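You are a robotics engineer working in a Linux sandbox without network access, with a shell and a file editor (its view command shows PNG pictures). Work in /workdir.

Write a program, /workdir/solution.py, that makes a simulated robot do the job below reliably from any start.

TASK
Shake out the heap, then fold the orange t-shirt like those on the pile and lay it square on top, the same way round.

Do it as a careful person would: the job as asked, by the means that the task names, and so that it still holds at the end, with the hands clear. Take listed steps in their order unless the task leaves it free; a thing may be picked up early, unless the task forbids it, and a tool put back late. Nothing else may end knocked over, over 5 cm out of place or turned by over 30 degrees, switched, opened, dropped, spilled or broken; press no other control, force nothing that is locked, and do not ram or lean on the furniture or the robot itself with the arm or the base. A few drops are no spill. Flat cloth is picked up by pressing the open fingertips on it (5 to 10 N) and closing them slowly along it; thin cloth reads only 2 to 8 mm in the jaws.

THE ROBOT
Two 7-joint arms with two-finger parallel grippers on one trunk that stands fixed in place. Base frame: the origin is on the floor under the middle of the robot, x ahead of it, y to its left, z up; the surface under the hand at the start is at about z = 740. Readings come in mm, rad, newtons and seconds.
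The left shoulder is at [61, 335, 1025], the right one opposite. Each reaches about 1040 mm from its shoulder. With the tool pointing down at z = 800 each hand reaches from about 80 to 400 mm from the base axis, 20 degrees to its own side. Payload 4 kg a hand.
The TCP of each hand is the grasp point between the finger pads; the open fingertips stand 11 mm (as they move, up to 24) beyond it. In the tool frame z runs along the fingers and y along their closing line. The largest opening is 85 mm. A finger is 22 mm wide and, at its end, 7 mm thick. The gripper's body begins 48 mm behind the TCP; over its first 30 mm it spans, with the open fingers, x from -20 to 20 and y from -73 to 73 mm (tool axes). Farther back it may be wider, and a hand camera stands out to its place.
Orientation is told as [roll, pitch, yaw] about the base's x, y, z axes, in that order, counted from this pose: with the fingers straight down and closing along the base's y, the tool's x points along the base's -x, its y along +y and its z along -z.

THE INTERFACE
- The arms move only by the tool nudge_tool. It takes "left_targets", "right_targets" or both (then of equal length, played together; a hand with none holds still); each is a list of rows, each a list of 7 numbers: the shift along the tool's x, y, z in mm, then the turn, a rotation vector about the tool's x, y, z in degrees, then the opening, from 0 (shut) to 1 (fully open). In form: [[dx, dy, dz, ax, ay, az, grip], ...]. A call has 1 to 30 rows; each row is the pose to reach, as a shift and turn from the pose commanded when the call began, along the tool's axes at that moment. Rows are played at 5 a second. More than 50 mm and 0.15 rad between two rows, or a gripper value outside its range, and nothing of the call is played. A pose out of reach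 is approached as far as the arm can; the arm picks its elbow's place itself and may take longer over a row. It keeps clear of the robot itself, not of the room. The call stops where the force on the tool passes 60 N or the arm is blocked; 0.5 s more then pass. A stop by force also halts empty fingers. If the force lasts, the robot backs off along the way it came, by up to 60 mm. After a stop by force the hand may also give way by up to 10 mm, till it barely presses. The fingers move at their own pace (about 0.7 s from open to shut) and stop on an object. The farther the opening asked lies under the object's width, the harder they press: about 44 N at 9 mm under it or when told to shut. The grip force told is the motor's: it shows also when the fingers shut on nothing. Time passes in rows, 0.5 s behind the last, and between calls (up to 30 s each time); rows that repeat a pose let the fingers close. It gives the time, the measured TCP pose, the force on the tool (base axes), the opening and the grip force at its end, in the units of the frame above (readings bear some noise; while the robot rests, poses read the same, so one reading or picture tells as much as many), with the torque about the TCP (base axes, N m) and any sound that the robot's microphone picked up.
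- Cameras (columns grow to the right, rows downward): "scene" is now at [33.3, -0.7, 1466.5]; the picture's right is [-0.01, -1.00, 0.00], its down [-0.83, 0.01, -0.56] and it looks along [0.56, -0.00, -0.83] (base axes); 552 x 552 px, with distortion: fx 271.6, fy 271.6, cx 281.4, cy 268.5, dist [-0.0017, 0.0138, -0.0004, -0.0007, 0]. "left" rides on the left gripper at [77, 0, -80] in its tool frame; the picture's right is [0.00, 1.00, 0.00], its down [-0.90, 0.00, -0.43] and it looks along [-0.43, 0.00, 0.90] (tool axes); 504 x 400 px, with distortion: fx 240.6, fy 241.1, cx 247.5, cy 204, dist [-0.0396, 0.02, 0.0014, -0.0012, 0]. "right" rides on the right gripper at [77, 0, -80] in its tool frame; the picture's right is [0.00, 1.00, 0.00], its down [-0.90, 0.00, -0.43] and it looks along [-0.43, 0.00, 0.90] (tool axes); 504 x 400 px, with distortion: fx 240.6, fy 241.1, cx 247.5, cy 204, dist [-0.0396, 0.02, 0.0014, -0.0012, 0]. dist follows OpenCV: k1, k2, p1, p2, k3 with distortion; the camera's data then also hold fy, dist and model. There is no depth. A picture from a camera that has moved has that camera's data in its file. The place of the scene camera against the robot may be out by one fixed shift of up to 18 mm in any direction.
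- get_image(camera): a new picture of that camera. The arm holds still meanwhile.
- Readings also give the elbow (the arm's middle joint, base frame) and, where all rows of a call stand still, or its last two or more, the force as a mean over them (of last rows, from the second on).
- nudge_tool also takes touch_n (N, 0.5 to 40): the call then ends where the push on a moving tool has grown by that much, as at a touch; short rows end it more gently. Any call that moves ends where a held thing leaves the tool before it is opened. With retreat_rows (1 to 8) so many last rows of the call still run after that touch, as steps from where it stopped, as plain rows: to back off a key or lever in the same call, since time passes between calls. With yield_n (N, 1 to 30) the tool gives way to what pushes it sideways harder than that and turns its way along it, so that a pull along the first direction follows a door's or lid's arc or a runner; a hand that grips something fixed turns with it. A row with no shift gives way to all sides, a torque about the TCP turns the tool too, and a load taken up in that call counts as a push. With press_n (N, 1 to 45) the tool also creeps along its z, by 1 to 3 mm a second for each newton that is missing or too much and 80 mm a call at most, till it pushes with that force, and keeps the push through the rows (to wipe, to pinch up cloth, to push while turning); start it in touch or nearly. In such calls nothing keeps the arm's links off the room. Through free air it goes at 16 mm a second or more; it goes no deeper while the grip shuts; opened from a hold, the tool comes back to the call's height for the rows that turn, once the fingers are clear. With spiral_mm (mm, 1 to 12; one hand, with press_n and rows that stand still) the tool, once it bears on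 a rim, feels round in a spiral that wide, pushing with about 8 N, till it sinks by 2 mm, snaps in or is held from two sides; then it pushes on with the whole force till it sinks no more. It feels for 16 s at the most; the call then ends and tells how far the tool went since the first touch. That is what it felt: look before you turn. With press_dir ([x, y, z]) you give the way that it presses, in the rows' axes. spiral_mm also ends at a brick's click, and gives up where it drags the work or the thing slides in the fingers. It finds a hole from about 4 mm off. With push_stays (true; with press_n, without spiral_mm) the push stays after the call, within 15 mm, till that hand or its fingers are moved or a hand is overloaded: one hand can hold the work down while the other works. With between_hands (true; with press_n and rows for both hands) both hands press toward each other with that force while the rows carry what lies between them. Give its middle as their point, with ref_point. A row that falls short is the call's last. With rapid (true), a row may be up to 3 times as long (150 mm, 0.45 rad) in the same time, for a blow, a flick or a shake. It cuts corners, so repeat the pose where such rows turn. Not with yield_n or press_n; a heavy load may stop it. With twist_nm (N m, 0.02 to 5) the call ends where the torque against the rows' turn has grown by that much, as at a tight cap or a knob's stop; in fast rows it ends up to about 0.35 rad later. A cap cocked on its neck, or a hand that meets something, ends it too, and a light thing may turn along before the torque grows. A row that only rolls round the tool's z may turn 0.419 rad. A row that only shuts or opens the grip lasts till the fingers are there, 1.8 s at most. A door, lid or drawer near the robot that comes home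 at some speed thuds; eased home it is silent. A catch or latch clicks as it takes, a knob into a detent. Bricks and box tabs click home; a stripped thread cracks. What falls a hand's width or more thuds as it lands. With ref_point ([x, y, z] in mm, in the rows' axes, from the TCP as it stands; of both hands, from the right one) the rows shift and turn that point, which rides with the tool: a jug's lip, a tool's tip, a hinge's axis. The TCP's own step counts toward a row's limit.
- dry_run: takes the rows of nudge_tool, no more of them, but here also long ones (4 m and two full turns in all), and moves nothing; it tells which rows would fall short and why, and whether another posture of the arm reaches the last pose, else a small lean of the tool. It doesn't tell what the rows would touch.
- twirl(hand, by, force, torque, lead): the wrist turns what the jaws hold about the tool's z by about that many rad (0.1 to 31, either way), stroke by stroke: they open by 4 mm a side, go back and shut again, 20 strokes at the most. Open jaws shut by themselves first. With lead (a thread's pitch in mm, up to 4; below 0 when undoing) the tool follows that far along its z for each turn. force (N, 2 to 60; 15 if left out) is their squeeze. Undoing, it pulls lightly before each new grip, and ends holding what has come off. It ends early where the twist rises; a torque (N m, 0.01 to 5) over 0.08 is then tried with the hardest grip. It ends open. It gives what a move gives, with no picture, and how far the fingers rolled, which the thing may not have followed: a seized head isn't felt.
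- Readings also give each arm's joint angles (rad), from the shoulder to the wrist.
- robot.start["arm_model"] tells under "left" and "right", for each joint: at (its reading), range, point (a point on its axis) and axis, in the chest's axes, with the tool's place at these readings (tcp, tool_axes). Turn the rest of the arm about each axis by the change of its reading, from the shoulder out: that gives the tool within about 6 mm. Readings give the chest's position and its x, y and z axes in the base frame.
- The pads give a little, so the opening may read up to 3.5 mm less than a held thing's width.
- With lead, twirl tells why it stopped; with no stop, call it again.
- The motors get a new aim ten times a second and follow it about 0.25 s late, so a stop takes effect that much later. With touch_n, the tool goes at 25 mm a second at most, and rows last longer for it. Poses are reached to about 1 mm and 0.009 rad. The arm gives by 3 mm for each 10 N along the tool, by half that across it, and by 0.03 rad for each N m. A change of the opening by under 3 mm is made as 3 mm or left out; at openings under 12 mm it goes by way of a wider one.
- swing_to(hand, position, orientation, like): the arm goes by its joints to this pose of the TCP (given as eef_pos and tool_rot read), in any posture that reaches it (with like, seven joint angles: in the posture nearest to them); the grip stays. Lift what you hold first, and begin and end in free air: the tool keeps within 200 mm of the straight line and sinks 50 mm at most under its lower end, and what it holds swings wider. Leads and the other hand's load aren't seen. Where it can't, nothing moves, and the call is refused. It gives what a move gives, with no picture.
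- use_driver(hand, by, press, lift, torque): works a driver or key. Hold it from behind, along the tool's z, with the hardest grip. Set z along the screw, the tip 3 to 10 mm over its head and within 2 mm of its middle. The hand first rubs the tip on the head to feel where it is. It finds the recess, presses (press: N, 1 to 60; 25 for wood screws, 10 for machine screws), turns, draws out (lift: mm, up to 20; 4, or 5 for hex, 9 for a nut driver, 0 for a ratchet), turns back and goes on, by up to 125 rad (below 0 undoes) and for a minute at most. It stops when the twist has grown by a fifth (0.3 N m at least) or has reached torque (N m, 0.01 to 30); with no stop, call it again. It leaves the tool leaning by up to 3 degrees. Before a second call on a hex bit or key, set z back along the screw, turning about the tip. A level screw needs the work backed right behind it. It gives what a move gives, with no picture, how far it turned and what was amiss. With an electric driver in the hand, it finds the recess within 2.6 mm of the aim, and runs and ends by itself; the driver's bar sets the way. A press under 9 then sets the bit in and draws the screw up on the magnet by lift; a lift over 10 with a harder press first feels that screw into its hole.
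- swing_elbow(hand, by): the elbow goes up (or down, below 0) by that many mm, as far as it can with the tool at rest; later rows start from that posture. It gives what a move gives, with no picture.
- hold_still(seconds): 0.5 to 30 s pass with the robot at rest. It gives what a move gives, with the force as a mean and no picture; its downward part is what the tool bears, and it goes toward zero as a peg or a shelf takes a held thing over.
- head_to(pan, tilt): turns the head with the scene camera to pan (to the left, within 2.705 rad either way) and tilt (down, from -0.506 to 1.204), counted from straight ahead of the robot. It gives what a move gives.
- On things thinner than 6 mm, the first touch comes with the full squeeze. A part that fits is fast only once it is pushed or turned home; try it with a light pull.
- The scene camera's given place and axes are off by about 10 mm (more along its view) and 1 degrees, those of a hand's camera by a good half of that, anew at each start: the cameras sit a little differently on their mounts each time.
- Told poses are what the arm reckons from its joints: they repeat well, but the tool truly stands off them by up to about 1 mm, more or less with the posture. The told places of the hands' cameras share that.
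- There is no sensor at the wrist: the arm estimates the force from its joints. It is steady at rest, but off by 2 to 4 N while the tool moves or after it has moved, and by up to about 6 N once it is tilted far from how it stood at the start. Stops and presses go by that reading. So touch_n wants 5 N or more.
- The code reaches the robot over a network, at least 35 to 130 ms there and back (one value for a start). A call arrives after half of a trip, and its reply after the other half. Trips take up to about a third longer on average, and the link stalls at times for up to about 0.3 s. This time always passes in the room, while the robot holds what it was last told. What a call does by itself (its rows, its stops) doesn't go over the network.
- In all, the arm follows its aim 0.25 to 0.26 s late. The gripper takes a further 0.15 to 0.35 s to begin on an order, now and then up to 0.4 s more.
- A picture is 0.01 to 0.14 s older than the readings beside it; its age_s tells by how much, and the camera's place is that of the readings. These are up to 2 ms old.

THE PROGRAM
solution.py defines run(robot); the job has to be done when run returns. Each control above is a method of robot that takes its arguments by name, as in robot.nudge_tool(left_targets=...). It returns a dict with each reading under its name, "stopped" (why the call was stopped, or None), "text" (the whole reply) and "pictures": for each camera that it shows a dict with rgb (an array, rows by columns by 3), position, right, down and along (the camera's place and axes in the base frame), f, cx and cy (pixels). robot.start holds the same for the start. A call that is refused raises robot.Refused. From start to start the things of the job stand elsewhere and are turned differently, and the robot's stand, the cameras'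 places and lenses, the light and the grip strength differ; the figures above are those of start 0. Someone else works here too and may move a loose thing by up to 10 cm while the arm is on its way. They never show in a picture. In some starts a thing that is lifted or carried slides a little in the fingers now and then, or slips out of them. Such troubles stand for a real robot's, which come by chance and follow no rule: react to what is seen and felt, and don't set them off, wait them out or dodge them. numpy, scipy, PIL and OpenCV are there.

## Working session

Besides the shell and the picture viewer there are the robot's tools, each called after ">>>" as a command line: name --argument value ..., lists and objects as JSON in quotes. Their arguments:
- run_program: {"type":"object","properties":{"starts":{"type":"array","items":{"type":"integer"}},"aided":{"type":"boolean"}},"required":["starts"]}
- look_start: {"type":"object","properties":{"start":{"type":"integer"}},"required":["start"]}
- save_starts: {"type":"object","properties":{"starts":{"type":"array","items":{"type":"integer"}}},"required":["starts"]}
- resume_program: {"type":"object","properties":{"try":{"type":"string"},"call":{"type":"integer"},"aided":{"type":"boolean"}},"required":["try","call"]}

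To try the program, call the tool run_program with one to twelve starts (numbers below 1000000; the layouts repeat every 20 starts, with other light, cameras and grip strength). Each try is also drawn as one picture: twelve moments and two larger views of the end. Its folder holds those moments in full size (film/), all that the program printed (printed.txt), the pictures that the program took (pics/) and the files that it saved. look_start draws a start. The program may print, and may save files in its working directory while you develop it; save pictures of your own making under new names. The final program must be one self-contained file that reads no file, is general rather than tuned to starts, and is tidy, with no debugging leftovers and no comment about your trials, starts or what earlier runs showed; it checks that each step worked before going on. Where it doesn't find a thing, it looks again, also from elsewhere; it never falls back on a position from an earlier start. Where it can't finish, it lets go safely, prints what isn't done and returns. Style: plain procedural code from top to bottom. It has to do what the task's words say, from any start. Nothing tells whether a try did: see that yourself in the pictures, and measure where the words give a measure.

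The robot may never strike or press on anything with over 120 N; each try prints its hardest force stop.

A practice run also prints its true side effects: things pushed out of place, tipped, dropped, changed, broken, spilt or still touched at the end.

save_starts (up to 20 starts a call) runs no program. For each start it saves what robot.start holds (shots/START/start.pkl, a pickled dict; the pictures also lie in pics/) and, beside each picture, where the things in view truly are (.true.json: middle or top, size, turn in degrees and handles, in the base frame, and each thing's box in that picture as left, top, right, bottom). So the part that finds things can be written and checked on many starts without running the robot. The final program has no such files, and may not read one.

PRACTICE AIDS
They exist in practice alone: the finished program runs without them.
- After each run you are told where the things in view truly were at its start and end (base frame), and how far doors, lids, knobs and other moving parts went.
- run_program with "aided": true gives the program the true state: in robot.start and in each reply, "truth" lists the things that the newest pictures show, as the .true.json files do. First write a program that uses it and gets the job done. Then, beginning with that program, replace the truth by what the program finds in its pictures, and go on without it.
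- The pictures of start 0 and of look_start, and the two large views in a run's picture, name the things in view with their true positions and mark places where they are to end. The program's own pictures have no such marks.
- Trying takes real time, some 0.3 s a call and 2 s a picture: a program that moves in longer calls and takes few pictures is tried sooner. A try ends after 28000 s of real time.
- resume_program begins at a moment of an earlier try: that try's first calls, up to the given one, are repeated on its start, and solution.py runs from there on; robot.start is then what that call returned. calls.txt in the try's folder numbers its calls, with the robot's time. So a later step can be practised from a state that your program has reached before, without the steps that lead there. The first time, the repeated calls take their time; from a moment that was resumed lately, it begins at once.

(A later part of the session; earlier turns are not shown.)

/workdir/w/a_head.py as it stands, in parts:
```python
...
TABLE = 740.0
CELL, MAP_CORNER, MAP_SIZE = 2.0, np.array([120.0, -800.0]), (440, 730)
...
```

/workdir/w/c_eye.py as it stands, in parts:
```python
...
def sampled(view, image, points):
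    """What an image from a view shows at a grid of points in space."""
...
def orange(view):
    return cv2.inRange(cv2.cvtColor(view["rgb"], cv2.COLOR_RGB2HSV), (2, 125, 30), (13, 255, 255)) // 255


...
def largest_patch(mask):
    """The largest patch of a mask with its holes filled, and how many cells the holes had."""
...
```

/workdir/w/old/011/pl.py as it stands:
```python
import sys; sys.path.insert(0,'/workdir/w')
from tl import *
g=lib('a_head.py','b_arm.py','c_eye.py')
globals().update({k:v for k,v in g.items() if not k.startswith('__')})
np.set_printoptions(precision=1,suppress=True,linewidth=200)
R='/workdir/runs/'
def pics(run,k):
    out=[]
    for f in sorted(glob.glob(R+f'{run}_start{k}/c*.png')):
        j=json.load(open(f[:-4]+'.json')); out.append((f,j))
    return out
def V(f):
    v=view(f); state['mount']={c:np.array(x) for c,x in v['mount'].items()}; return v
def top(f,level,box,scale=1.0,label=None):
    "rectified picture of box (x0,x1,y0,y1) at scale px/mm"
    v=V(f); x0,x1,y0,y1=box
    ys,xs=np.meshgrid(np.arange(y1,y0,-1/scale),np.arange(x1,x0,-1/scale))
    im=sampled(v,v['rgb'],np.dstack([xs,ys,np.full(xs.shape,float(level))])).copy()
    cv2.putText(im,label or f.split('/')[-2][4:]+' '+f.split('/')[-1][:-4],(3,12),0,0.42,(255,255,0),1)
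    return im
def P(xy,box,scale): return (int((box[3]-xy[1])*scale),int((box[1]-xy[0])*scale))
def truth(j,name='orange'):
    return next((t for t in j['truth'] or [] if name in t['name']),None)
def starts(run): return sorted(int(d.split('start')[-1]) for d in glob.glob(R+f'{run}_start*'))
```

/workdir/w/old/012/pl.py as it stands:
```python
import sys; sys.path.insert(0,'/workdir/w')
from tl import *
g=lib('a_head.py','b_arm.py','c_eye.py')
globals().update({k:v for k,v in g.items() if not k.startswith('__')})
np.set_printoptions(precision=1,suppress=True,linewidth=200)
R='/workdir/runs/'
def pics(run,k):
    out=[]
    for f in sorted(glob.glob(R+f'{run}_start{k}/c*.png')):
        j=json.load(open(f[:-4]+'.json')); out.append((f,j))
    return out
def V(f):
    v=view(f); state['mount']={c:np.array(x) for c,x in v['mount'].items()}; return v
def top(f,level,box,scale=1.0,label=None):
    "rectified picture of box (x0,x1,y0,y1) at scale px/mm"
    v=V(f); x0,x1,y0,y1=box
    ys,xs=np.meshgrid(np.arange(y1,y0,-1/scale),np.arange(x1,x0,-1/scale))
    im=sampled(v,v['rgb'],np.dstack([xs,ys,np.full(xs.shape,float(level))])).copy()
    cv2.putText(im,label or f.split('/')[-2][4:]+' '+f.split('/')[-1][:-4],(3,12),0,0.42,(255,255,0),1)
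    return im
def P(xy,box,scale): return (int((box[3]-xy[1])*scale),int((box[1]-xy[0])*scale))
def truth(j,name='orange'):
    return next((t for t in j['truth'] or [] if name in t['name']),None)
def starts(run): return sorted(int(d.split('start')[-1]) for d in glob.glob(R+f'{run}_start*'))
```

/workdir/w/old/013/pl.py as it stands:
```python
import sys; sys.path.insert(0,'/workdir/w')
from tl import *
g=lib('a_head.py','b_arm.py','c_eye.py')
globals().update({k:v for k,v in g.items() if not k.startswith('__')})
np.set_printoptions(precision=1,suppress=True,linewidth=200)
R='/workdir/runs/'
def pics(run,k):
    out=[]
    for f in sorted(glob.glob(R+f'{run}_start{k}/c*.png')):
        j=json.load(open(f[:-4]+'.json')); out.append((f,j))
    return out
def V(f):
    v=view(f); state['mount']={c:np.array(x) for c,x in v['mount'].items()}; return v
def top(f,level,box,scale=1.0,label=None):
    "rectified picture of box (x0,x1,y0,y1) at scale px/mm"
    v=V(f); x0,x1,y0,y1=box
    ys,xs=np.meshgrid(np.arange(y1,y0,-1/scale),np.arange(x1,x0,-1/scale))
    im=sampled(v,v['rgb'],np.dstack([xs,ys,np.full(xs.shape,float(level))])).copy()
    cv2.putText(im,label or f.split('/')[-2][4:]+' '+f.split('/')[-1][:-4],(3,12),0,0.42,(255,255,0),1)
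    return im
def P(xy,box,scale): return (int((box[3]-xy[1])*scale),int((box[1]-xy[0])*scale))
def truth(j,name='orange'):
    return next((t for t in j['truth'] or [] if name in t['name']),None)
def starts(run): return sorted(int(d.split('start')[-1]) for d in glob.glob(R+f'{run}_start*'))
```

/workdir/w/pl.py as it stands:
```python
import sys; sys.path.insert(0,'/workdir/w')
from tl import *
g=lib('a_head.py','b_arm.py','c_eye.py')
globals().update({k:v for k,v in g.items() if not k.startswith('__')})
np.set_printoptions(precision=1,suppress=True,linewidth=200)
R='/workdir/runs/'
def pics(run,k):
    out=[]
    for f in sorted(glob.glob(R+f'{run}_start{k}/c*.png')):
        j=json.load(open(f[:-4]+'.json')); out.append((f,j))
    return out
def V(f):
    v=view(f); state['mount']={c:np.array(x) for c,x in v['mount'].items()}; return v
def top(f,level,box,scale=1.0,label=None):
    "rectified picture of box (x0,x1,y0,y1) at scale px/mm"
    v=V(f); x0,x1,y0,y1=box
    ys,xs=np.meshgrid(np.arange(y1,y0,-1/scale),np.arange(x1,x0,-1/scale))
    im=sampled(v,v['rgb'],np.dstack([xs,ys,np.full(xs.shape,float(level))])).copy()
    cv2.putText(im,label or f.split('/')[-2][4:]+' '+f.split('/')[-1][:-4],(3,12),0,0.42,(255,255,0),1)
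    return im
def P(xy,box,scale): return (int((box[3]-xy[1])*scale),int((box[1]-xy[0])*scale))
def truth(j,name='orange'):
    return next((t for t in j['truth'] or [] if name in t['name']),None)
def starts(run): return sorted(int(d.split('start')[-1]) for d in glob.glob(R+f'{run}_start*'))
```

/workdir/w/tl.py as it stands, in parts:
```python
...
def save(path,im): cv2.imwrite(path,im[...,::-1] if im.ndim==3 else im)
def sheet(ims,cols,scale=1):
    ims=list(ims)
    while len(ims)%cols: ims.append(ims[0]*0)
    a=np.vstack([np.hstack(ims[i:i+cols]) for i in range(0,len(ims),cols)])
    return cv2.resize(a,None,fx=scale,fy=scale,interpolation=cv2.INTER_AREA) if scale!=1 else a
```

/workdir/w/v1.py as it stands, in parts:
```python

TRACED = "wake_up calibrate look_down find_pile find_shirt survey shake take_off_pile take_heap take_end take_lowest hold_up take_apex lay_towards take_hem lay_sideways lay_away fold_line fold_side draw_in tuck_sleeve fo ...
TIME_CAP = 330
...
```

```bash
cd /workdir/w; cat tmp/r7.py; cat > tmp/r15.py <<'E'
import sys; sys.path.insert(0,'/workdir/w')
from pl import *
run=sys.argv[1]; ks=[int(a) for a in sys.argv[2:]] or starts(run)
ims=[]
for k in ks:
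    A=pics(run,k)
    e=[i for i,(f,j) in enumerate(A) if 'stack' in j['who']][0]
    S=[(f,j) for f,j in A[:e] if j['who'][-1:]==['survey']]
    box=(190,930,-290,450)
    for i,c in ((-12,0),(-9,0),(-6,1),(-3,0)):
        f,j=S[i+c]
        o=truth(j)
        im=top(f,748,box,0.54,f"{k} top {o['top_z']:.0f}" if o else str(k))
        if o:
            for p in o['own_corners']+[o['neck']]: cv2.circle(im,P(p,box,0.54),2,(0,0,255),-1)
        ims.append(im)
save('/workdir/w/tmp/o.png',sheet(ims,4))
E
python3 tmp/r15.py 013 40 41 45 51
```

```text
import sys,re; sys.path.insert(0,'/workdir/w')
from pl import *
run=sys.argv[1]; ks=[int(a) for a in sys.argv[2:]] or starts(run)
for k in ks:
    A=pics(run,k)
    S=[(f,j) for f,j in A if j['who'][-1:]==['survey']]
    t=[truth(jj,'teal') for _,jj in A if truth(jj,'teal')][-1]; c=np.array(t['centre'][:2]); pa=t['yaw']+90
    st=cloth_on_table([V(f) for f,j in S[-6:-3]],level=748,agreement=0.9)[0]; m0,a0,l0,w0=rectangle(st,0)
    def row(o,m,a): return str([int(local(np.array(p[:2]),m,a)[1]) for p in o['own_corners'][:2]+[o['neck']]]).replace(' ','')
    out=f"{k:2d} strip {row(truth(S[-4][1]),m0,a0)} packet {row(truth(S[-1][1]),m0,a0)}"
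    for f,j in A:
        if j['who'][-1:]==['stack']:
            T=np.array([j['tips'][h] for h in HANDS]); a=bearing(T[0]-T[1])-90
            if T[0,1]>0: out+=' hang '+row(truth(j),T.mean(0)[:2],a0)
            elif T[0,2]>900: out+=' over '+row(truth(j),T.mean(0)[:2],pa)
            else: out+=' LAID '+row(truth(j),c,pa)
    print(out)
```

View /workdir/w/tmp/o.png

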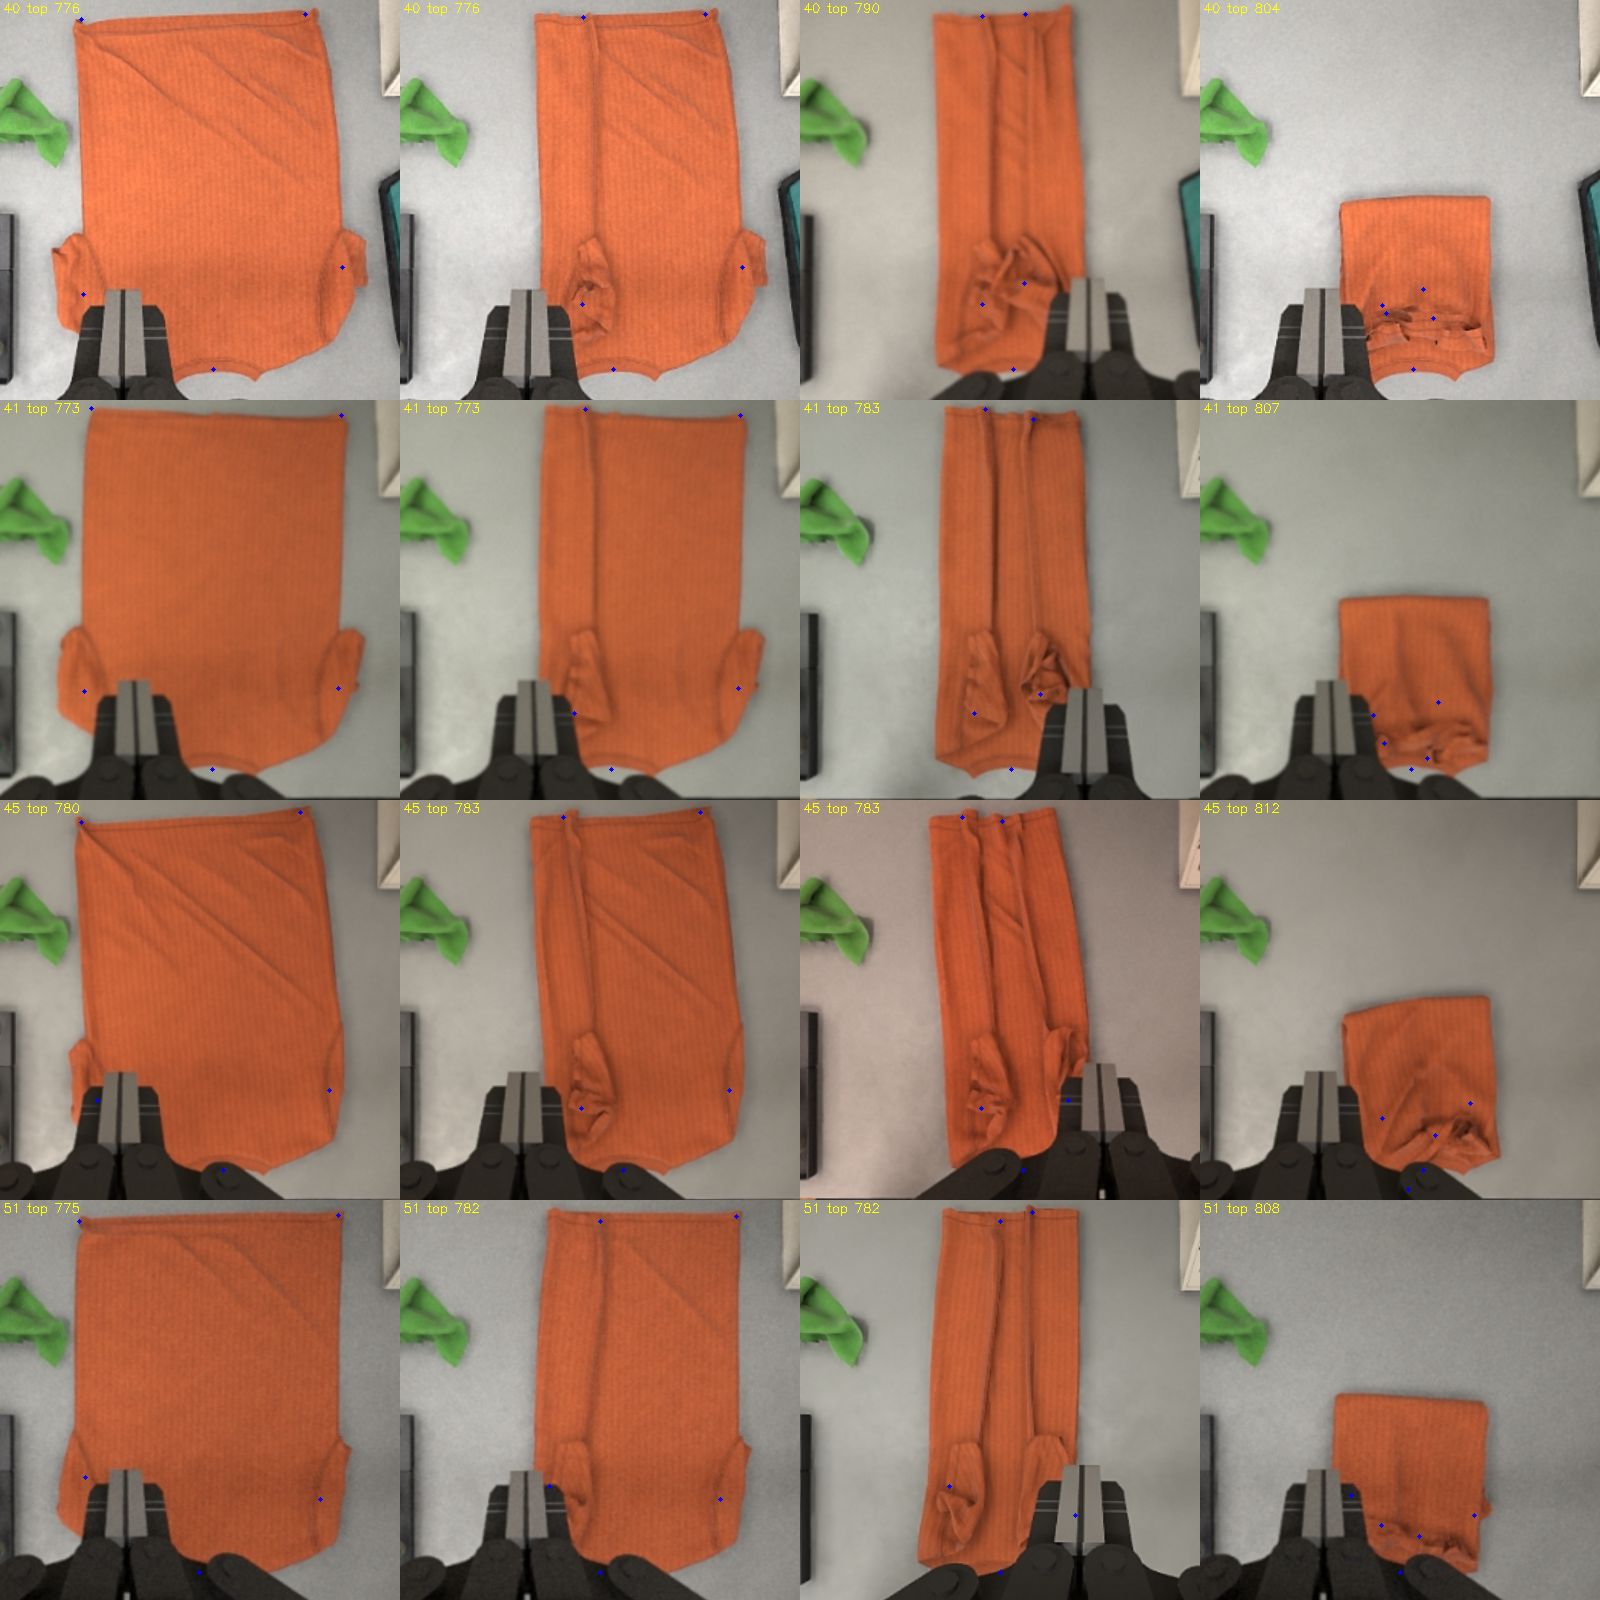

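```bash
cd /workdir/runs; grep -B14 -A6 "TROUBLE" 013_start52/log.txt | cut -c1-250; cd ../w; cat > tmp/r16.py <<'E'
import sys; sys.path.insert(0,'/workdir/w')
from pl import *
ims=[]
run=sys.argv[1]
for k in sys.argv[2:]:
    A=pics(run,k)
    for f,j in A:
        if 'fold_side' in j['who']: break
        if j['who'][-1:]==['survey'] and 'left' in f:
            im=top(f,748,(190,990,-330,470),0.4); o=truth(j)
            for p in o['own_corners']+[o['neck']]: cv2.circle(im,P(p,(190,990,-330,470),0.4),2,(0,0,255),-1)
            ims.append(im)
        if 'hold_up' in j['who']:
            im=cv2.resize(V(f)['rgb'][60:420,100:460],(320,320)); cv2.putText(im,k+' '+f.split('/')[-1],(3,12),0,0.42,(255,255,0),1); ims.append(im)
save('/workdir/w/tmp/o.png',sheet(ims,5))
E
python3 tmp/r16.py 013 44 47
```

```text
#93 [182.2|2406] survey shot scene own [[895, 89, 772], [908, -159, 753], [384, -169, 742], [361, 167, 768]] neck [254.0, 97.0, 742.0] open 0.7 top 781.0
  < cloth_on_table = (<59946 pts [ 232. -200.]..[906. 240.]>, False)
  < beyond = [ 3.   0.2 -1.3]
  < tuck_sleeve = False
  < beyond = [ 3.   0.2 -1.3]
  > fold_side(<59946 pts [ 232. -200.]..[906. 240.]>, 0, right)
  < beyond = [76. 50. 32.]
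  < fold_line = ([203.9 -40.6], -1.2)
#94 [184.4|2409] fold_side |r [425, -480, 1203, 0, 0, -1] F[0, -1, 0] o0.0 g24 rows 5 J[0.8,0.0,0.4] [-0.2,0.2,0.3]
#95 [187.0|2414] fold_side |l [372, -188, 950, 0, 0, -11] F[1, 0, -1] o42.8 g0 rows 6 J[1.1,0.8,0.1] [-0.2,0.2,0.3]
  > pinch({left: [ 370.8 -188.9  777.6    0.    -0.   -11.2    0.5]}, {left: [0. 1.]})
#96 [189.1|2438] pinch<fold_side |l [369, -189, 777, 0, 0, -11] F[0, 0, 0] o42.8 g0 rows 4 J[1.1,1.0,0.1] [-0.2,0.2,0.3]
#97 [191.7|2489] pinch<fold_side |l [374, -171, 766, 0, 0, -11] F[0, -2, 8] o1.1 g0 rows 10 J[1.1,0.9,0.1] [-0.2,0.2,0.3]
#98 [193.5|2527] fold_side |l [376, -151, 784, -1, -28, -11] F[0, 1, -1] o0.0 g23 rows 3 J[0.6,0.8,-0.4] [-0.2,0.2,0.3]
  TROUBLE in fold_side: the shirt slipped out of the fingers
#99 [196.2|2553] survey<find_shirt |l [480, 219, 1280, 25, 0, 0] F[0, 1, 0] o0.0 g24 |r [486, -80, 1277, 25, -1, -1] F[0, -2, 0] o0.0 g24 rows 8 J[0.4,0.0,0.1] [0.6,0.2,-0.2]
#100 [196.2|2554] survey<find_shirt shot left own [[895, 89, 772], [908, -159, 753], [390, -170, 741], [361, 167, 768]] neck [254.0, 97.0, 742.0] open 0.7 top 781.0
#101 [196.2|2556] survey<find_shirt shot right own [[895, 89, 772], [908, -159, 753], [390, -170, 741], [361, 167, 768]] neck [254.0, 97.0, 742.0] open 0.7 top 781.0
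#102 [196.2|2558] survey<find_shirt shot scene own [[895, 89, 772], [908, -159, 753], [390, -170, 741], [361, 167, 768]] neck [254.0, 97.0, 742.0] open 0.7 top 781.0
  < cloth_on_table = (<61855 pts [ 232. -204.]..[910. 244.]>, False)
  < cloth_on_table = (<60305 pts [ 234. -198.]..[908. 240.]>, False)
```

View /workdir/w/tmp/o.png

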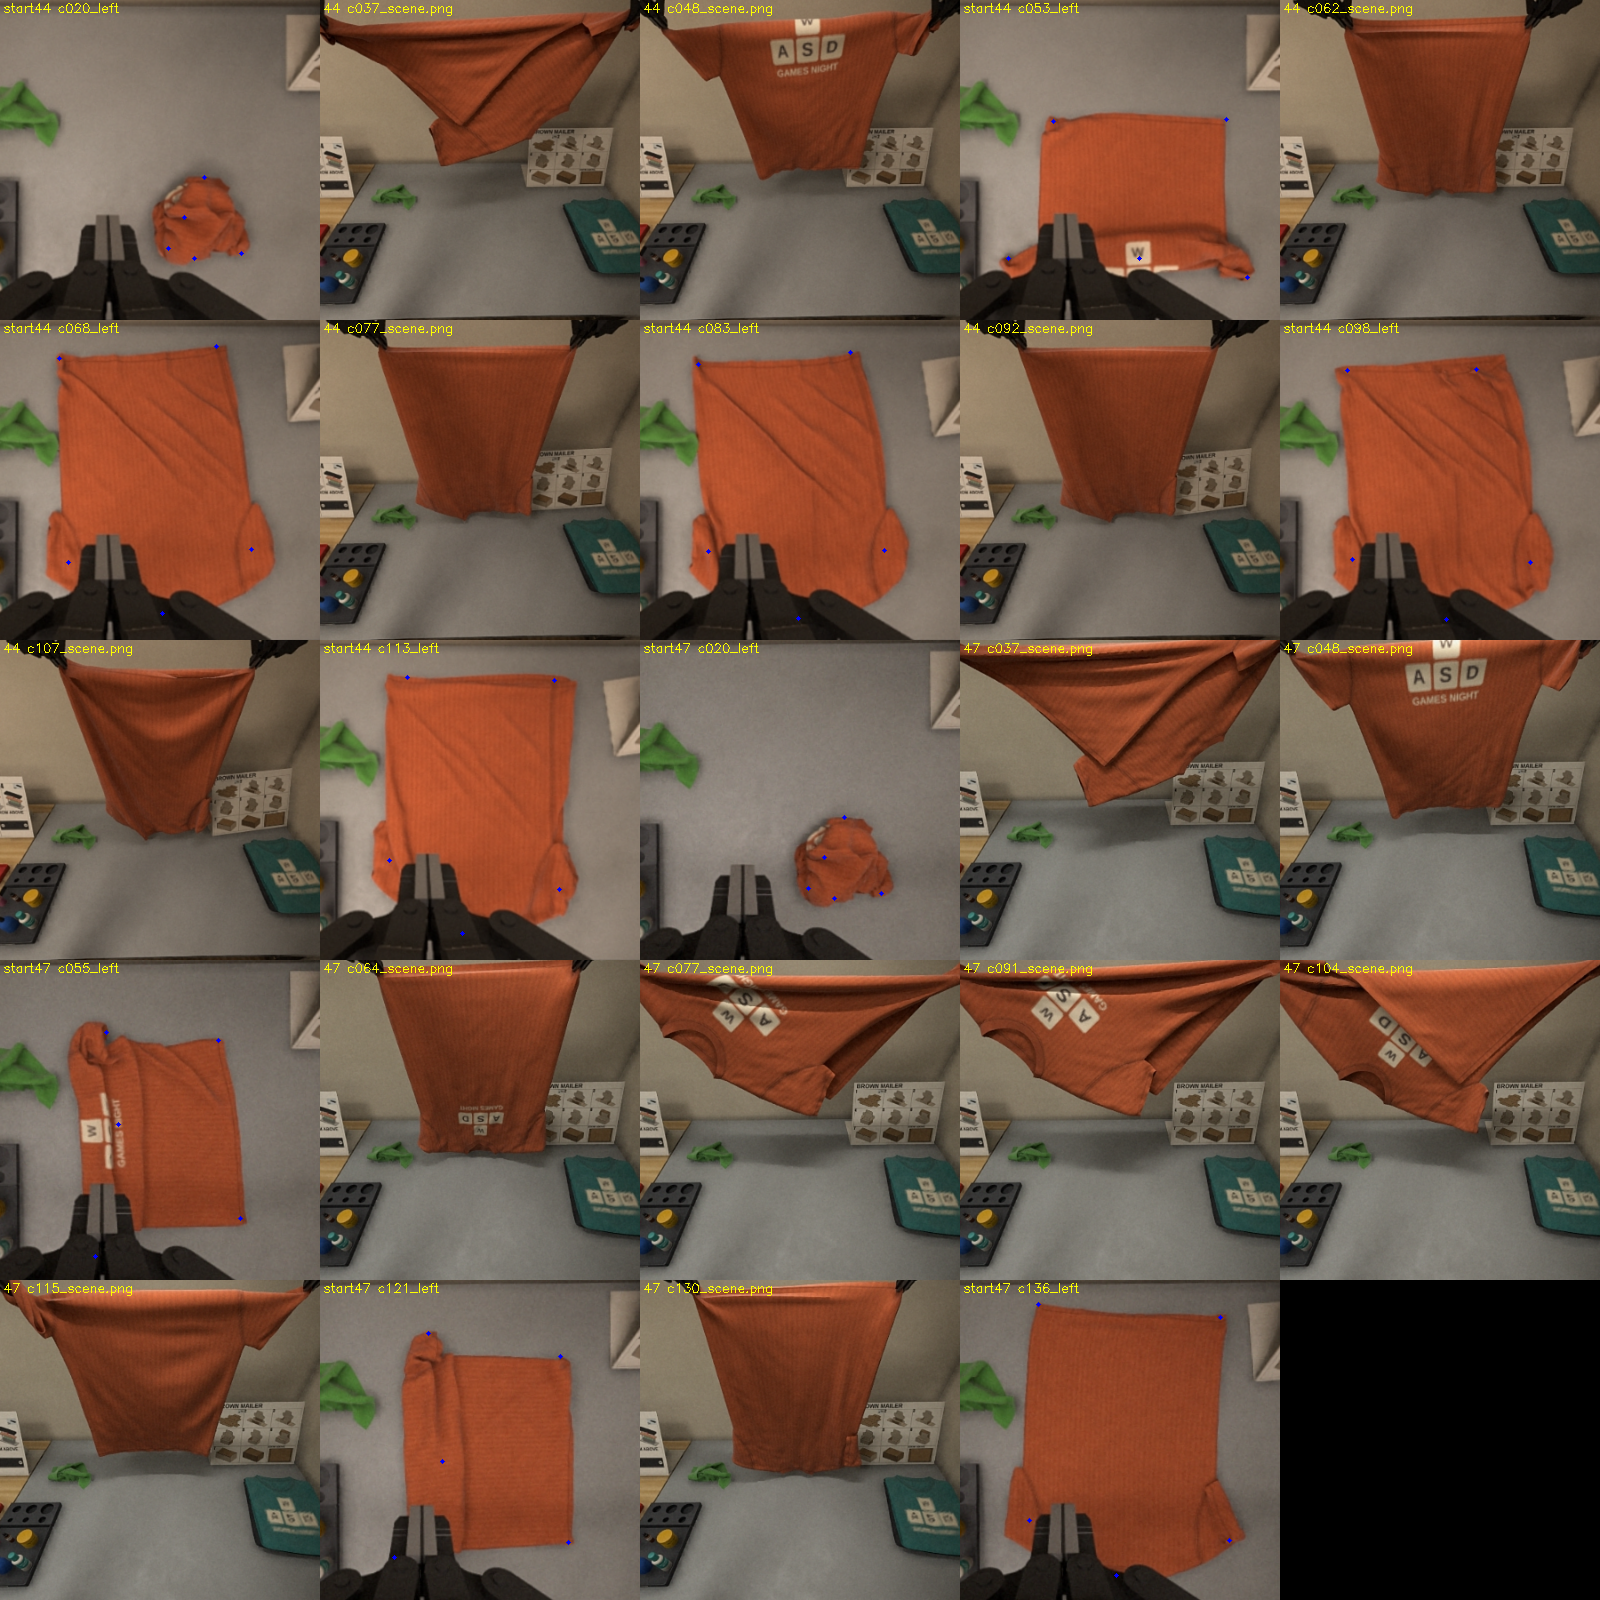

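```bash
cd /workdir/runs; awk '/^#5[4-9] |^#6[0-9] |^#7[0-9] |^#8[0-4] /' 013_start44/log.txt | cut -c1-220; for k in 40 45 41; do grep -E "lay_away" 013_start$k/log.txt | cut -c1-200; done; cd ../w; cat > tmp/r17.py <<'E'
import sys; sys.path.insert(0,'/workdir/w')
from pl import *
ims=[]
for run in sys.argv[1:]:
  for k in starts(run):
    A=pics(run,k)
    for f,j in A:
        if 'hold_up' in j['who']:
            v=V(f); top_=1410;x=660
            ys, depths = np.meshgrid(np.arange(-600, 600, CELL), np.arange(-60, top_ - TABLE + 60, CELL))
            P3=np.dstack([np.full(ys.shape, x), ys, top_ - depths])
            mask = sampled(v, orange(v), P3); patch,_=largest_patch(mask)
            chest = (abs(ys) < 110) & (depths > 50) & (depths < depths[patch].max() - 100)
            hsv=cv2.cvtColor(sampled(v,v['rgb'],P3),cv2.COLOR_RGB2HSV)[chest]
            S=hsv[:,1]; med=np.median(S)
            print(run,k,f[-14:-10],int((chest&(mask==0)).sum()*4),'S pct',np.percentile(S,[1,5,10,50]),'H',np.percentile(hsv[:,0],[1,50,90,99]),'rel',int((S<0.75*med).sum()*4))
E
python3 tmp/r17.py 013 012
```

```text
#54 [109.8|1491] survey<find_shirt shot right own [[686, 236, 742], [692, -196, 743], [296, -249, 741], [345, 350, 750]] neck [343.0, 22.0, 745.0] open 0.58 top 799.0
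#55 [109.8|1492] survey<find_shirt shot scene own [[686, 236, 742], [692, -196, 743], [296, -249, 741], [345, 350, 750]] neck [343.0, 22.0, 745.0] open 0.58 top 799.0
#56 [112.4|1500] pinch<take_hem |l [681, 237, 772, 0, 1, -1] F[-1, -2, 0] o42.8 g0 |r [672, -177, 773, 0, -1, -1] F[1, 0, -1] o42.8 g0 rows 8 J[0.2,1.0,-0.0] [0.4,1.0,0.3]
#57 [115.9|1544] pinch<take_hem |l [684, 214, 766, 1, 0, -1] F[-1, -2, 12] o5.5 g17 |r [676, -156, 766, 1, 0, -2] F[0, 0, 12] o4.0 g10 rows 10 J[0.2,1.0,0.0] [0.4,1.1,0.3]
#58 [119.0|1619] hold_up |l [646, 181, 1426, 48, -11, 0] F[0, 0, 0] o4.5 g28 |r [646, -182, 1426, 48, 11, 0] F[-1, -3, 1] o4.0 g10 rows 8 J[0.3,0.3,-0.0] [0.4,0.3,0.4]
#59 [122.2|1678] hold_up |l [647, 228, 1430, 50, -8, 0] F[3, -5, 0] o4.5 g28 |r [647, -229, 1430, 49, 8, 1] F[-2, 2, 1] o3.5 g28 rows 9 J[0.2,0.3,0.0] [0.4,0.3,0.4]
#60 [122.9|1692] hold_up |l [649, 226, 1436, 47, -8, 0] F[1, -3, -1] o4.5 g28 |r [649, -226, 1436, 47, 9, 0] F[-2, 2, 2] o3.5 g28 rows 1 J[0.2,0.4,0.0] [0.3,0.4,0.4]
#61 [126.3|1756] shake<hold_up |l [650, 225, 1434, 50, -9, 0] F[2, -4, -2] o4.5 g28 |r [649, -226, 1435, 50, 8, -1] F[-1, 2, 1] o3.5 g28 rows 11 J[0.2,0.3,0.0] [0.4,0.3,0.4]
#62 [126.3|1758] hold_up shot scene own [[673, 223, 1429], [678, -226, 1434], [693, -234, 868], [710, 238, 878]] neck [709.0, 12.0, 788.0] open 0.11 top 1445.0
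#63 [129.1|1807] lay_away |l [210, 292, 1405, 34, -9, 0] F[2, -2, -2] o4.5 g28 |r [219, -158, 1402, 20, 22, -1] F[-1, 3, 1] o3.5 g28 rows 11 J[0.2,-0.5,0.0] [0.7,-0.3,-0.0]
#64 [134.1|1893] lay_away |l [877, 298, 780, 21, -1, 0] F[-1, -9, 0] o4.5 g28 |r [876, -163, 783, 25, 5, -1] F[-1, 5, 0] o3.5 g28 rows 22 J[0.0,1.3,0.1] [0.2,1.3,0.2]
#65 [136.7|1938] unpinch<lay_away |l [875, 324, 770, 21, 0, 0] F[1, 0, 1] o38.0 g0 |r [877, -190, 771, 25, 5, -1] F[-2, -2, 2] o38.0 g0 rows 10 J[0.0,1.3,0.1] [0.2,1.3,0.2]
#66 [138.6|1950] lay_away |l [836, 273, 879, 21, 0, 0] F[1, -1, 0] o38.0 g0 |r [836, -138, 881, 25, 5, -1] F[0, -1, 0] o38.0 g0 rows 3 J[0.1,1.0,0.1] [0.3,1.0,0.2]
#67 [141.7|1957] survey<find_shirt |l [481, 209, 1281, 25, 1, 0] F[0, 1, 1] o0.0 g20 |r [481, -74, 1279, 25, 0, -1] F[-1, -1, 0] o0.0 g22 rows 7 J[0.4,0.1,0.0] [0.9,0.2,0.3]
#68 [141.7|1959] survey<find_shirt shot left own [[895, 321, 742], [924, -72, 750], [417, -158, 741], [383, 298, 741]] neck [257.0, 64.0, 742.0] open 0.89 top 776.0
#69 [141.7|1960] survey<find_shirt shot right own [[895, 321, 742], [924, -72, 750], [417, -158, 741], [383, 298, 741]] neck [257.0, 64.0, 742.0] open 0.89 top 776.0
#70 [141.7|1961] survey<find_shirt shot scene own [[895, 321, 742], [924, -72, 750], [417, -158, 741], [383, 298, 741]] neck [257.0, 64.0, 742.0] open 0.89 top 776.0
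#71 [145.8|1976] pinch<take_hem |l [886, 320, 774, 24, 2, 4] F[0, 1, 1] o42.8 g0 |r [905, -82, 776, 38, 1, 2] F[-1, -3, 1] o43.2 g0 rows 9 J[0.1,1.3,0.1] [0.4,1.3,0.3]
#72 [148.4|2027] pinch<take_hem |l [888, 299, 769, 24, 2, 4] F[-2, 1, 6] o4.0 g8 |r [907, -59, 767, 38, 2, 3] F[-2, -2, 6] o2.8 g7 rows 10 J[0.1,1.3,0.1] [0.4,1.3,0.3]
#73 [151.0|2088] hold_up |l [649, 170, 1426, 47, -12, 0] F[2, 1, -1] o4.0 g8 |r [644, -176, 1429, 48, 11, -1] F[0, -2, 2] o2.8 g6 rows 8 J[0.3,0.3,0.0] [0.3,0.3,0.2]
#74 [155.1|2156] hold_up |l [649, 240, 1432, 49, -7, 0] F[1, -6, -1] o3.5 g27 |r [646, -243, 1433, 49, 7, 0] F[-3, 2, 2] o2.5 g28 rows 9 J[0.2,0.3,0.0] [0.2,0.3,0.2]
#75 [155.8|2167] hold_up |l [649, 239, 1435, 48, -7, 0] F[0, -5, -1] o3.5 g28 |r [650, -238, 1435, 48, 7, 0] F[-1, 0, 4] o2.5 g28 rows 1 J[0.2,0.3,0.0] [0.2,0.3,0.2]
#76 [159.1|2218] shake<hold_up |l [650, 239, 1435, 50, -8, 0] F[2, -6, -1] o3.5 g28 |r [650, -239, 1435, 51, 8, 0] F[-1, 3, 1] o2.5 g28 rows 11 J[0.2,0.3,0.1] [0.2,0.3,0.2]
#77 [159.1|2221] hold_up shot scene own [[666, 235, 1413], [663, -237, 1425], [679, -215, 855], [708, 241, 867]] neck [707.0, 26.0, 771.0] open 0.11 top 1439.0
#78 [162.0|2247] lay_away |l [210, 303, 1404, 36, -7, 0] F[0, -4, -1] o3.2 g27 |r [218, -173, 1400, 21, 21, -1] F[-2, 2, 0] o2.5 g28 rows 11 J[0.2,-0.5,0.0] [0.4,-0.3,-0.1]
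#79 [167.0|2306] lay_away |l [878, 311, 783, 21, -1, 1] F[1, -8, -1] o3.5 g28 |r [878, -178, 784, 25, 5, -1] F[0, 5, 1] o2.8 g28 rows 22 J[0.0,1.3,0.1] [0.2,1.2,0.0]
#80 [169.5|2348] unpinch<lay_away |l [876, 339, 767, 21, 0, 0] F[0, 0, 0] o38.8 g0 |r [878, -204, 771, 25, 4, -1] F[-1, -2, 0] o38.8 g0 rows 10 J[0.0,1.3,0.1] [0.2,1.3,0.0]
#81 [171.4|2363] lay_away |l [837, 287, 876, 21, 0, 1] F[0, 1, -2] o38.5 g0 |r [838, -153, 880, 25, 4, -1] F[-2, -2, -1] o38.8 g0 rows 3 J[0.1,1.0,0.1] [0.2,1.0,0.0]
#82 [174.6|2367] survey<find_shirt |l [480, 209, 1280, 25, 1, 0] F[0, 0, 0] o0.0 g21 |r [479, -73, 1277, 25, -1, -1] F[-2, -1, 1] o0.0 g20 rows 8 J[0.5,0.1,0.1] [0.8,0.2,0.1]
#83 [174.6|2369] survey<find_shirt shot left own [[880, 325, 742], [909, -55, 750], [415, -141, 741], [411, 300, 741]] neck [244.0, 73.0, 742.0] open 0.86 top 777.0
#84 [174.6|2369] survey<find_shirt shot right own [[880, 325, 742], [909, -55, 750], [415, -141, 741], [411, 300, 741]] neck [244.0, 73.0, 742.0] open 0.86 top 777.0
#65 [139.7|1842] lay_away |l [211, 290, 1404, 34, -9, 0] F[0, -1, 1] o2.8 g32 |r [218, -158, 1404, 20, 22, -1] F[0, -1, 2] o3.2 g32 rows 11 J[0.6,-0.5,-0.0] [0.1,-0.3,-0.2]
#66 [144.7|1917] lay_away |l [876, 296, 779, 21, -1, 0] F[1, -4, 2] o3.2 g32 |r [873, -159, 779, 24, 6, 0] F[-2, 5, 2] o3.2 g32 rows 22 J[0.1,1.3,0.4] [0.1,1.3,-0.2]
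#67 [147.3|1951] unpinch<lay_away |l [876, 320, 773, 21, 0, 0] F[1, -1, 0] o38.8 g0 |r [874, -183, 775, 25, 5, -1] F[1, -2, 1] o38.4 g0 rows 10 J[0.1,1.3,0.4] [0.1,1.3,-0.2]
#68 [149.0|1963] lay_away |l [836, 269, 882, 21, 0, 0] F[1, 0, 1] o38.4 g0 |r [835, -132, 885, 24, 5, -1] F[0, -2, 2] o38.4 g0 rows 3 J[0.2,1.0,0.4] [0.2,1.1,-0.2]
#65 [138.7|1817] lay_away |l [211, 285, 1405, 33, -11, 0] F[1, -2, -2] o2.9 g41 |r [218, -152, 1403, 19, 22, 0] F[1, 2, -1] o2.9 g42 rows 11 J[0.6,-0.5,0.0] [0.7,-0.3,-0.0]
#66 [143.8|1895] lay_away |l [876, 288, 778, 21, -1, 0] F[0, -4, 0] o2.9 g42 |r [874, -154, 780, 24, 5, 0] F[0, 3, -1] o3.2 g42 rows 22 J[0.1,1.3,0.4] [0.3,1.3,0.2]
#67 [146.4|1939] unpinch<lay_away |l [876, 309, 775, 21, -1, 0] F[-1, -1, -1] o38.4 g0 |r [875, -177, 768, 24, 5, 0] F[0, 0, -1] o38.4 g0 rows 10 J[0.1,1.3,0.4] [0.2,1.3,0.2]
#68 [148.4|1955] lay_away |l [836, 258, 882, 21, -1, 0] F[0, 1, 0] o38.4 g0 |r [836, -125, 877, 24, 5, 0] F[-1, 1, -1] o38.4 g0 rows 3 J[0.2,1.0,0.4] [0.3,1.1,0.2]
#65 [138.0|1771] lay_away |l [210, 295, 1405, 35, -9, 0] F[2, -5, -3] o3.1 g29 |r [218, -163, 1404, 20, 22, -1] F[-1, 6, -2] o3.6 g29 rows 11 J[0.5,-0.5,-0.0] [0.5,-0.3,-0.1]
#66 [143.0|1864] lay_away |l [876, 298, 782, 21, -1, 0] F[2, -7, 0] o3.1 g29 |r [874, -163, 780, 24, 5, 0] F[-1, 4, -2] o3.6 g28 rows 22 J[0.1,1.3,0.3] [0.2,1.3,0.1]
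#67 [145.6|1901] unpinch<lay_away |l [875, 319, 767, 21, -1, 0] F[0, -7, 0] o38.9 g2 |r [876, -183, 765, 25, 5, 0] F[-2, 6, 5] o40.4 g2 rows 10 J[0.1,1.3,0.3] [0.2,1.3,0.1]
#68 [146.8|1915] lay_away |l [835, 271, 875, 21, 0, 0] F[0, -2, -2] o37.9 g0 |r [835, -136, 869, 24, 5, -1] F[0, 0, -2] o38.4 g0 rows 3 J[0.2,1.0,0.3] [0.3,1.1,0.1]
013 40 c038 10000 S pct [ 46.  52.  92. 175.] H [ 8.  8. 12. 20.] rel 10700
013 40 c049 0 S pct [170. 173. 175. 180.] H [8. 8. 9. 9.] rel 0
013 40 c064 0 S pct [167. 170. 172. 179.] H [8. 8. 9. 9.] rel 0
013 41 c038 9568 S pct [ 62.  68. 103. 184.] H [ 8.  9. 13. 19.] rel 10732
013 41 c049 0 S pct [181. 183. 184. 187.] H [8. 9. 9. 9.] rel 0
013 41 c064 0 S pct [178. 180. 182. 187.] H [8. 9. 9. 9.] rel 0
013 42 c038 7920 S pct [ 66.   74.  110.1 189. ] H [ 8.  9. 13. 19.] rel 9276
013 42 c049 0 S pct [183. 186. 187. 192.] H [ 8.  9.  9. 10.] rel 0
013 42 c064 0 S pct [180. 183. 185. 191.] H [ 8.  9.  9. 10.] rel 0
013 44 c037 0 S pct [186. 188. 190. 194.] H [8. 8. 9. 9.] rel 0
013 44 c048 3364 S pct [ 86. 133. 187. 196.] H [ 8.  8.  9. 17.] rel 4772
013 44 c062 0 S pct [183. 187. 190. 196.] H [7. 8. 9. 9.] rel 0
013 44 c077 0 S pct [181. 187. 189. 196.] H [7. 8. 9. 9.] rel 0
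013 44 c092 0 S pct [177. 186. 189. 196.] H [7. 8. 9. 9.] rel 0
013 44 c107 0 S pct [180. 187. 189. 196.] H [7. 8. 9. 9.] rel 0
013 45 c038 8804 S pct [ 57.  64. 109. 182.] H [ 7.  8. 10. 15.] rel 9484
013 45 c049 0 S pct [177. 179. 180. 184.] H [7. 8. 8. 8.] rel 0
013 45 c064 0 S pct [172. 176. 178. 184.] H [7. 8. 8. 8.] rel 0
013 47 c037 0 S pct [175. 179. 181. 186.] H [8. 8. 9. 9.] rel 0
013 47 c048 2500 S pct [ 95. 154. 182. 189.] H [ 8.  9.  9. 13.] rel 3304
013 47 c064 12396 S pct [ 67.  76. 102. 188.] H [ 8.  9. 13. 18.] rel 14216
013 47 c077 2948 S pct [ 61. 101. 179. 186.] H [ 7.  8.  9. 19.] rel 3140
013 47 c091 2588 S pct [ 60. 135. 178. 184.] H [ 8.  8.  9. 18.] rel 2660
013 47 c104 4020 S pct [ 71. 107. 179. 186.] H [ 8.  8.  9. 18.] rel 4224
013 47 c115 0 S pct [179. 182. 184. 189.] H [ 8.  9.  9. 10.] rel 0
013 47 c130 0 S pct [178. 181. 183. 188.] H [ 7.  9.  9. 10.] rel 0
013 49 c038 7996 S pct [ 61.  69. 118. 182.] H [ 8.  9. 11. 19.] rel 8728
013 49 c049 0 S pct [176. 179. 180. 185.] H [ 8.  9.  9. 10.] rel 0
013 49 c064 0 S pct [172. 176. 178. 185.] H [ 8.  9.  9. 10.] rel 0
013 51 c038 6912 S pct [ 66.  81. 137. 185.] H [ 8.  8. 10. 18.] rel 7708
013 51 c049 0 S pct [180. 183. 184. 190.] H [8. 8. 9. 9.] rel 0
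013 51 c064 0 S pct [179. 181. 183. 189.] H [8. 8. 9. 9.] rel 0
013 52 c038 8564 S pct [ 47.  51.  98. 178.] H [ 8.  8. 11. 19.] rel 9016
013 52 c049 0 S pct [176. 178. 179. 183.] H [8. 8. 9. 9.] rel 0
013 52 c064 0 S pct [170. 173. 175. 181.] H [8. 8. 9. 9.] rel 0
013 52 c117 4756 S pct [ 46.  48. 167. 177.] H [ 8.  8.  9. 20.] rel 4756
013 52 c130 5204 S pct [ 47.   49.  148.5 176. ] H [ 8.  8.  9. 19.] rel 5236
013 52 c143 3536 S pct [ 48.  50. 170. 178.] H [ 7.  8.  9. 19.] rel 3544
013 52 c156 72 S pct [169. 174. 176. 180.] H [7. 8. 8. 9.] rel 28
013 55 c038 7900 S pct [ 46.  54. 124. 176.] H [ 7.  8.  9. 15.] rel 8220
013 55 c049 0 S pct [172. 174. 176. 180.] H [7. 8. 8. 8.] rel 0
013 55 c064 0 S pct [168. 171. 173. 179.] H [7. 8. 8. 8.] rel 0
013 57 c038 12396 S pct [ 48.  53.  68. 179.] H [ 8.  8. 14. 20.] rel 13160
013 57 c049 0 S pct [172. 176. 177. 183.] H [7. 8. 9. 9.] rel 0
013 57 c064 0 S pct [171. 174. 177. 183.] H [7. 8. 9. 9.] rel 0
013 59 c036 7560 S pct [ 61.  74. 124. 180.] H [ 7.  8. 10. 17.] rel 8272
013 59 c047 0 S pct [176. 177. 178. 182.] H [7. 8. 8. 9.] rel 0
013 59 c062 0 S pct [171. 174. 175. 181.] H [7. 8. 8. 9.] rel 0
012 20 c033 9004 S pct [ 72.  75.  89. 191.] H [ 8.  8. 14. 16.] rel 10152
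012 20 c044 0 S pct [188. 190. 191. 195.] H [8. 8. 8. 9.] rel 0
012 20 c059 0 S pct [187. 190. 191. 195.] H [7. 8. 8. 9.] rel 0
012 23 c032 11444 S pct [ 65.  69.  87. 186.] H [ 8.  9. 16. 19.] rel 12652
012 23 c043 0 S pct [182. 184. 185. 189.] H [8. 9. 9. 9.] rel 0
012 23 c057 0 S pct [178. 181. 183. 189.] H [8. 9. 9. 9.] rel 0
012 26 c032 12012 S pct [ 55.  60.  79. 182.] H [ 8.  9. 15. 20.] rel 13012
012 26 c043 0 S pct [178. 181. 182. 187.] H [8. 9. 9. 9.] rel 0
012 26 c057 0 S pct [177. 180. 181. 186.] H [8. 9. 9. 9.] rel 0
012 28 c032 8104 S pct [ 64.  70. 118. 186.] H [ 7.  8. 10. 16.] rel 9088
012 28 c043 0 S pct [181. 184. 185. 189.] H [7. 8. 8. 9.] rel 0
012 28 c058 0 S pct [179. 182. 184. 189.] H [7. 8. 8. 9.] rel 0
012 29 c033 9768 S pct [ 58.  64. 100. 183.] H [ 8.  9. 14. 21.] rel 10832
012 29 c044 0 S pct [180. 183. 185. 190.] H [ 8.  9.  9. 10.] rel 0
012 29 c059 0 S pct [178. 181. 183. 187.] H [ 8.  9.  9. 10.] rel 0
012 30 c032 6556 S pct [ 61.  75. 114. 181.] H [ 8.  8. 11. 18.] rel 7092
012 30 c043 0 S pct [174. 176. 178. 184.] H [8. 8. 9. 9.] rel 0
012 30 c058 0 S pct [171. 174. 176. 181.] H [7. 8. 8. 9.] rel 0
012 33 c032 0 S pct [177. 179. 180. 183.] H [8. 9. 9. 9.] rel 0
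012 33 c043 4236 S pct [ 66. 119. 177. 185.] H [ 8.  9.  9. 19.] rel 5172
012 33 c058 0 S pct [178. 180. 181. 186.] H [8. 9. 9. 9.] rel 0
012 34 c032 0 S pct [177. 180. 181. 184.] H [8. 8. 9. 9.] rel 0
012 34 c043 4864 S pct [ 63. 112. 178. 186.] H [ 8.  8.  9. 19.] rel 5716
012 34 c058 0 S pct [178. 181. 182. 187.] H [8. 8. 9. 9.] rel 0
012 36 c032 0 S pct [173. 178. 179. 183.] H [8. 8. 9. 9.] rel 0
012 36 c045 0 S pct [176. 178. 179. 183.] H [8. 8. 9. 9.] rel 0
012 36 c056 1780 S pct [105. 172. 181. 185.] H [ 8.  8.  9. 12.] rel 2368
012 36 c070 15600 S pct [ 63.  69.  78. 185.] H [ 8.  8. 16. 18.] rel 17340
012 36 c084 14188 S pct [ 53.  56.  59. 181.] H [ 8.  8. 17. 19.] rel 14996
012 36 c095 0 S pct [177. 180. 181. 186.] H [8. 8. 9. 9.] rel 0
012 36 c111 0 S pct [178. 180. 181. 185.] H [8. 8. 8. 9.] rel 0
012 37 c032 9036 S pct [ 31.  36.  91. 171.] H [ 7.  7.  9. 15.] rel 9344
012 37 c043 0 S pct [164. 167. 168. 174.] H [7. 8. 8. 8.] rel 0
012 37 c058 0 S pct [162. 165. 166. 173.] H [7. 7. 8. 8.] rel 0
012 38 c032 0 S pct [177. 179. 180. 183.] H [8. 9. 9. 9.] rel 0
012 38 c043 4080 S pct [ 69. 120. 177. 184.] H [ 8.  8.  9. 17.] rel 4840
012 38 c058 0 S pct [175. 178. 180. 185.] H [8. 8. 9. 9.] rel 0
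012 39 c032 8880 S pct [ 59.  65. 102. 181.] H [ 8.  9. 13. 20.] rel 9772
012 39 c043 0 S pct [177. 179. 180. 184.] H [8. 9. 9. 9.] rel 0
012 39 c058 0 S pct [172. 175. 178. 183.] H [8. 9. 9. 9.] rel 0
```

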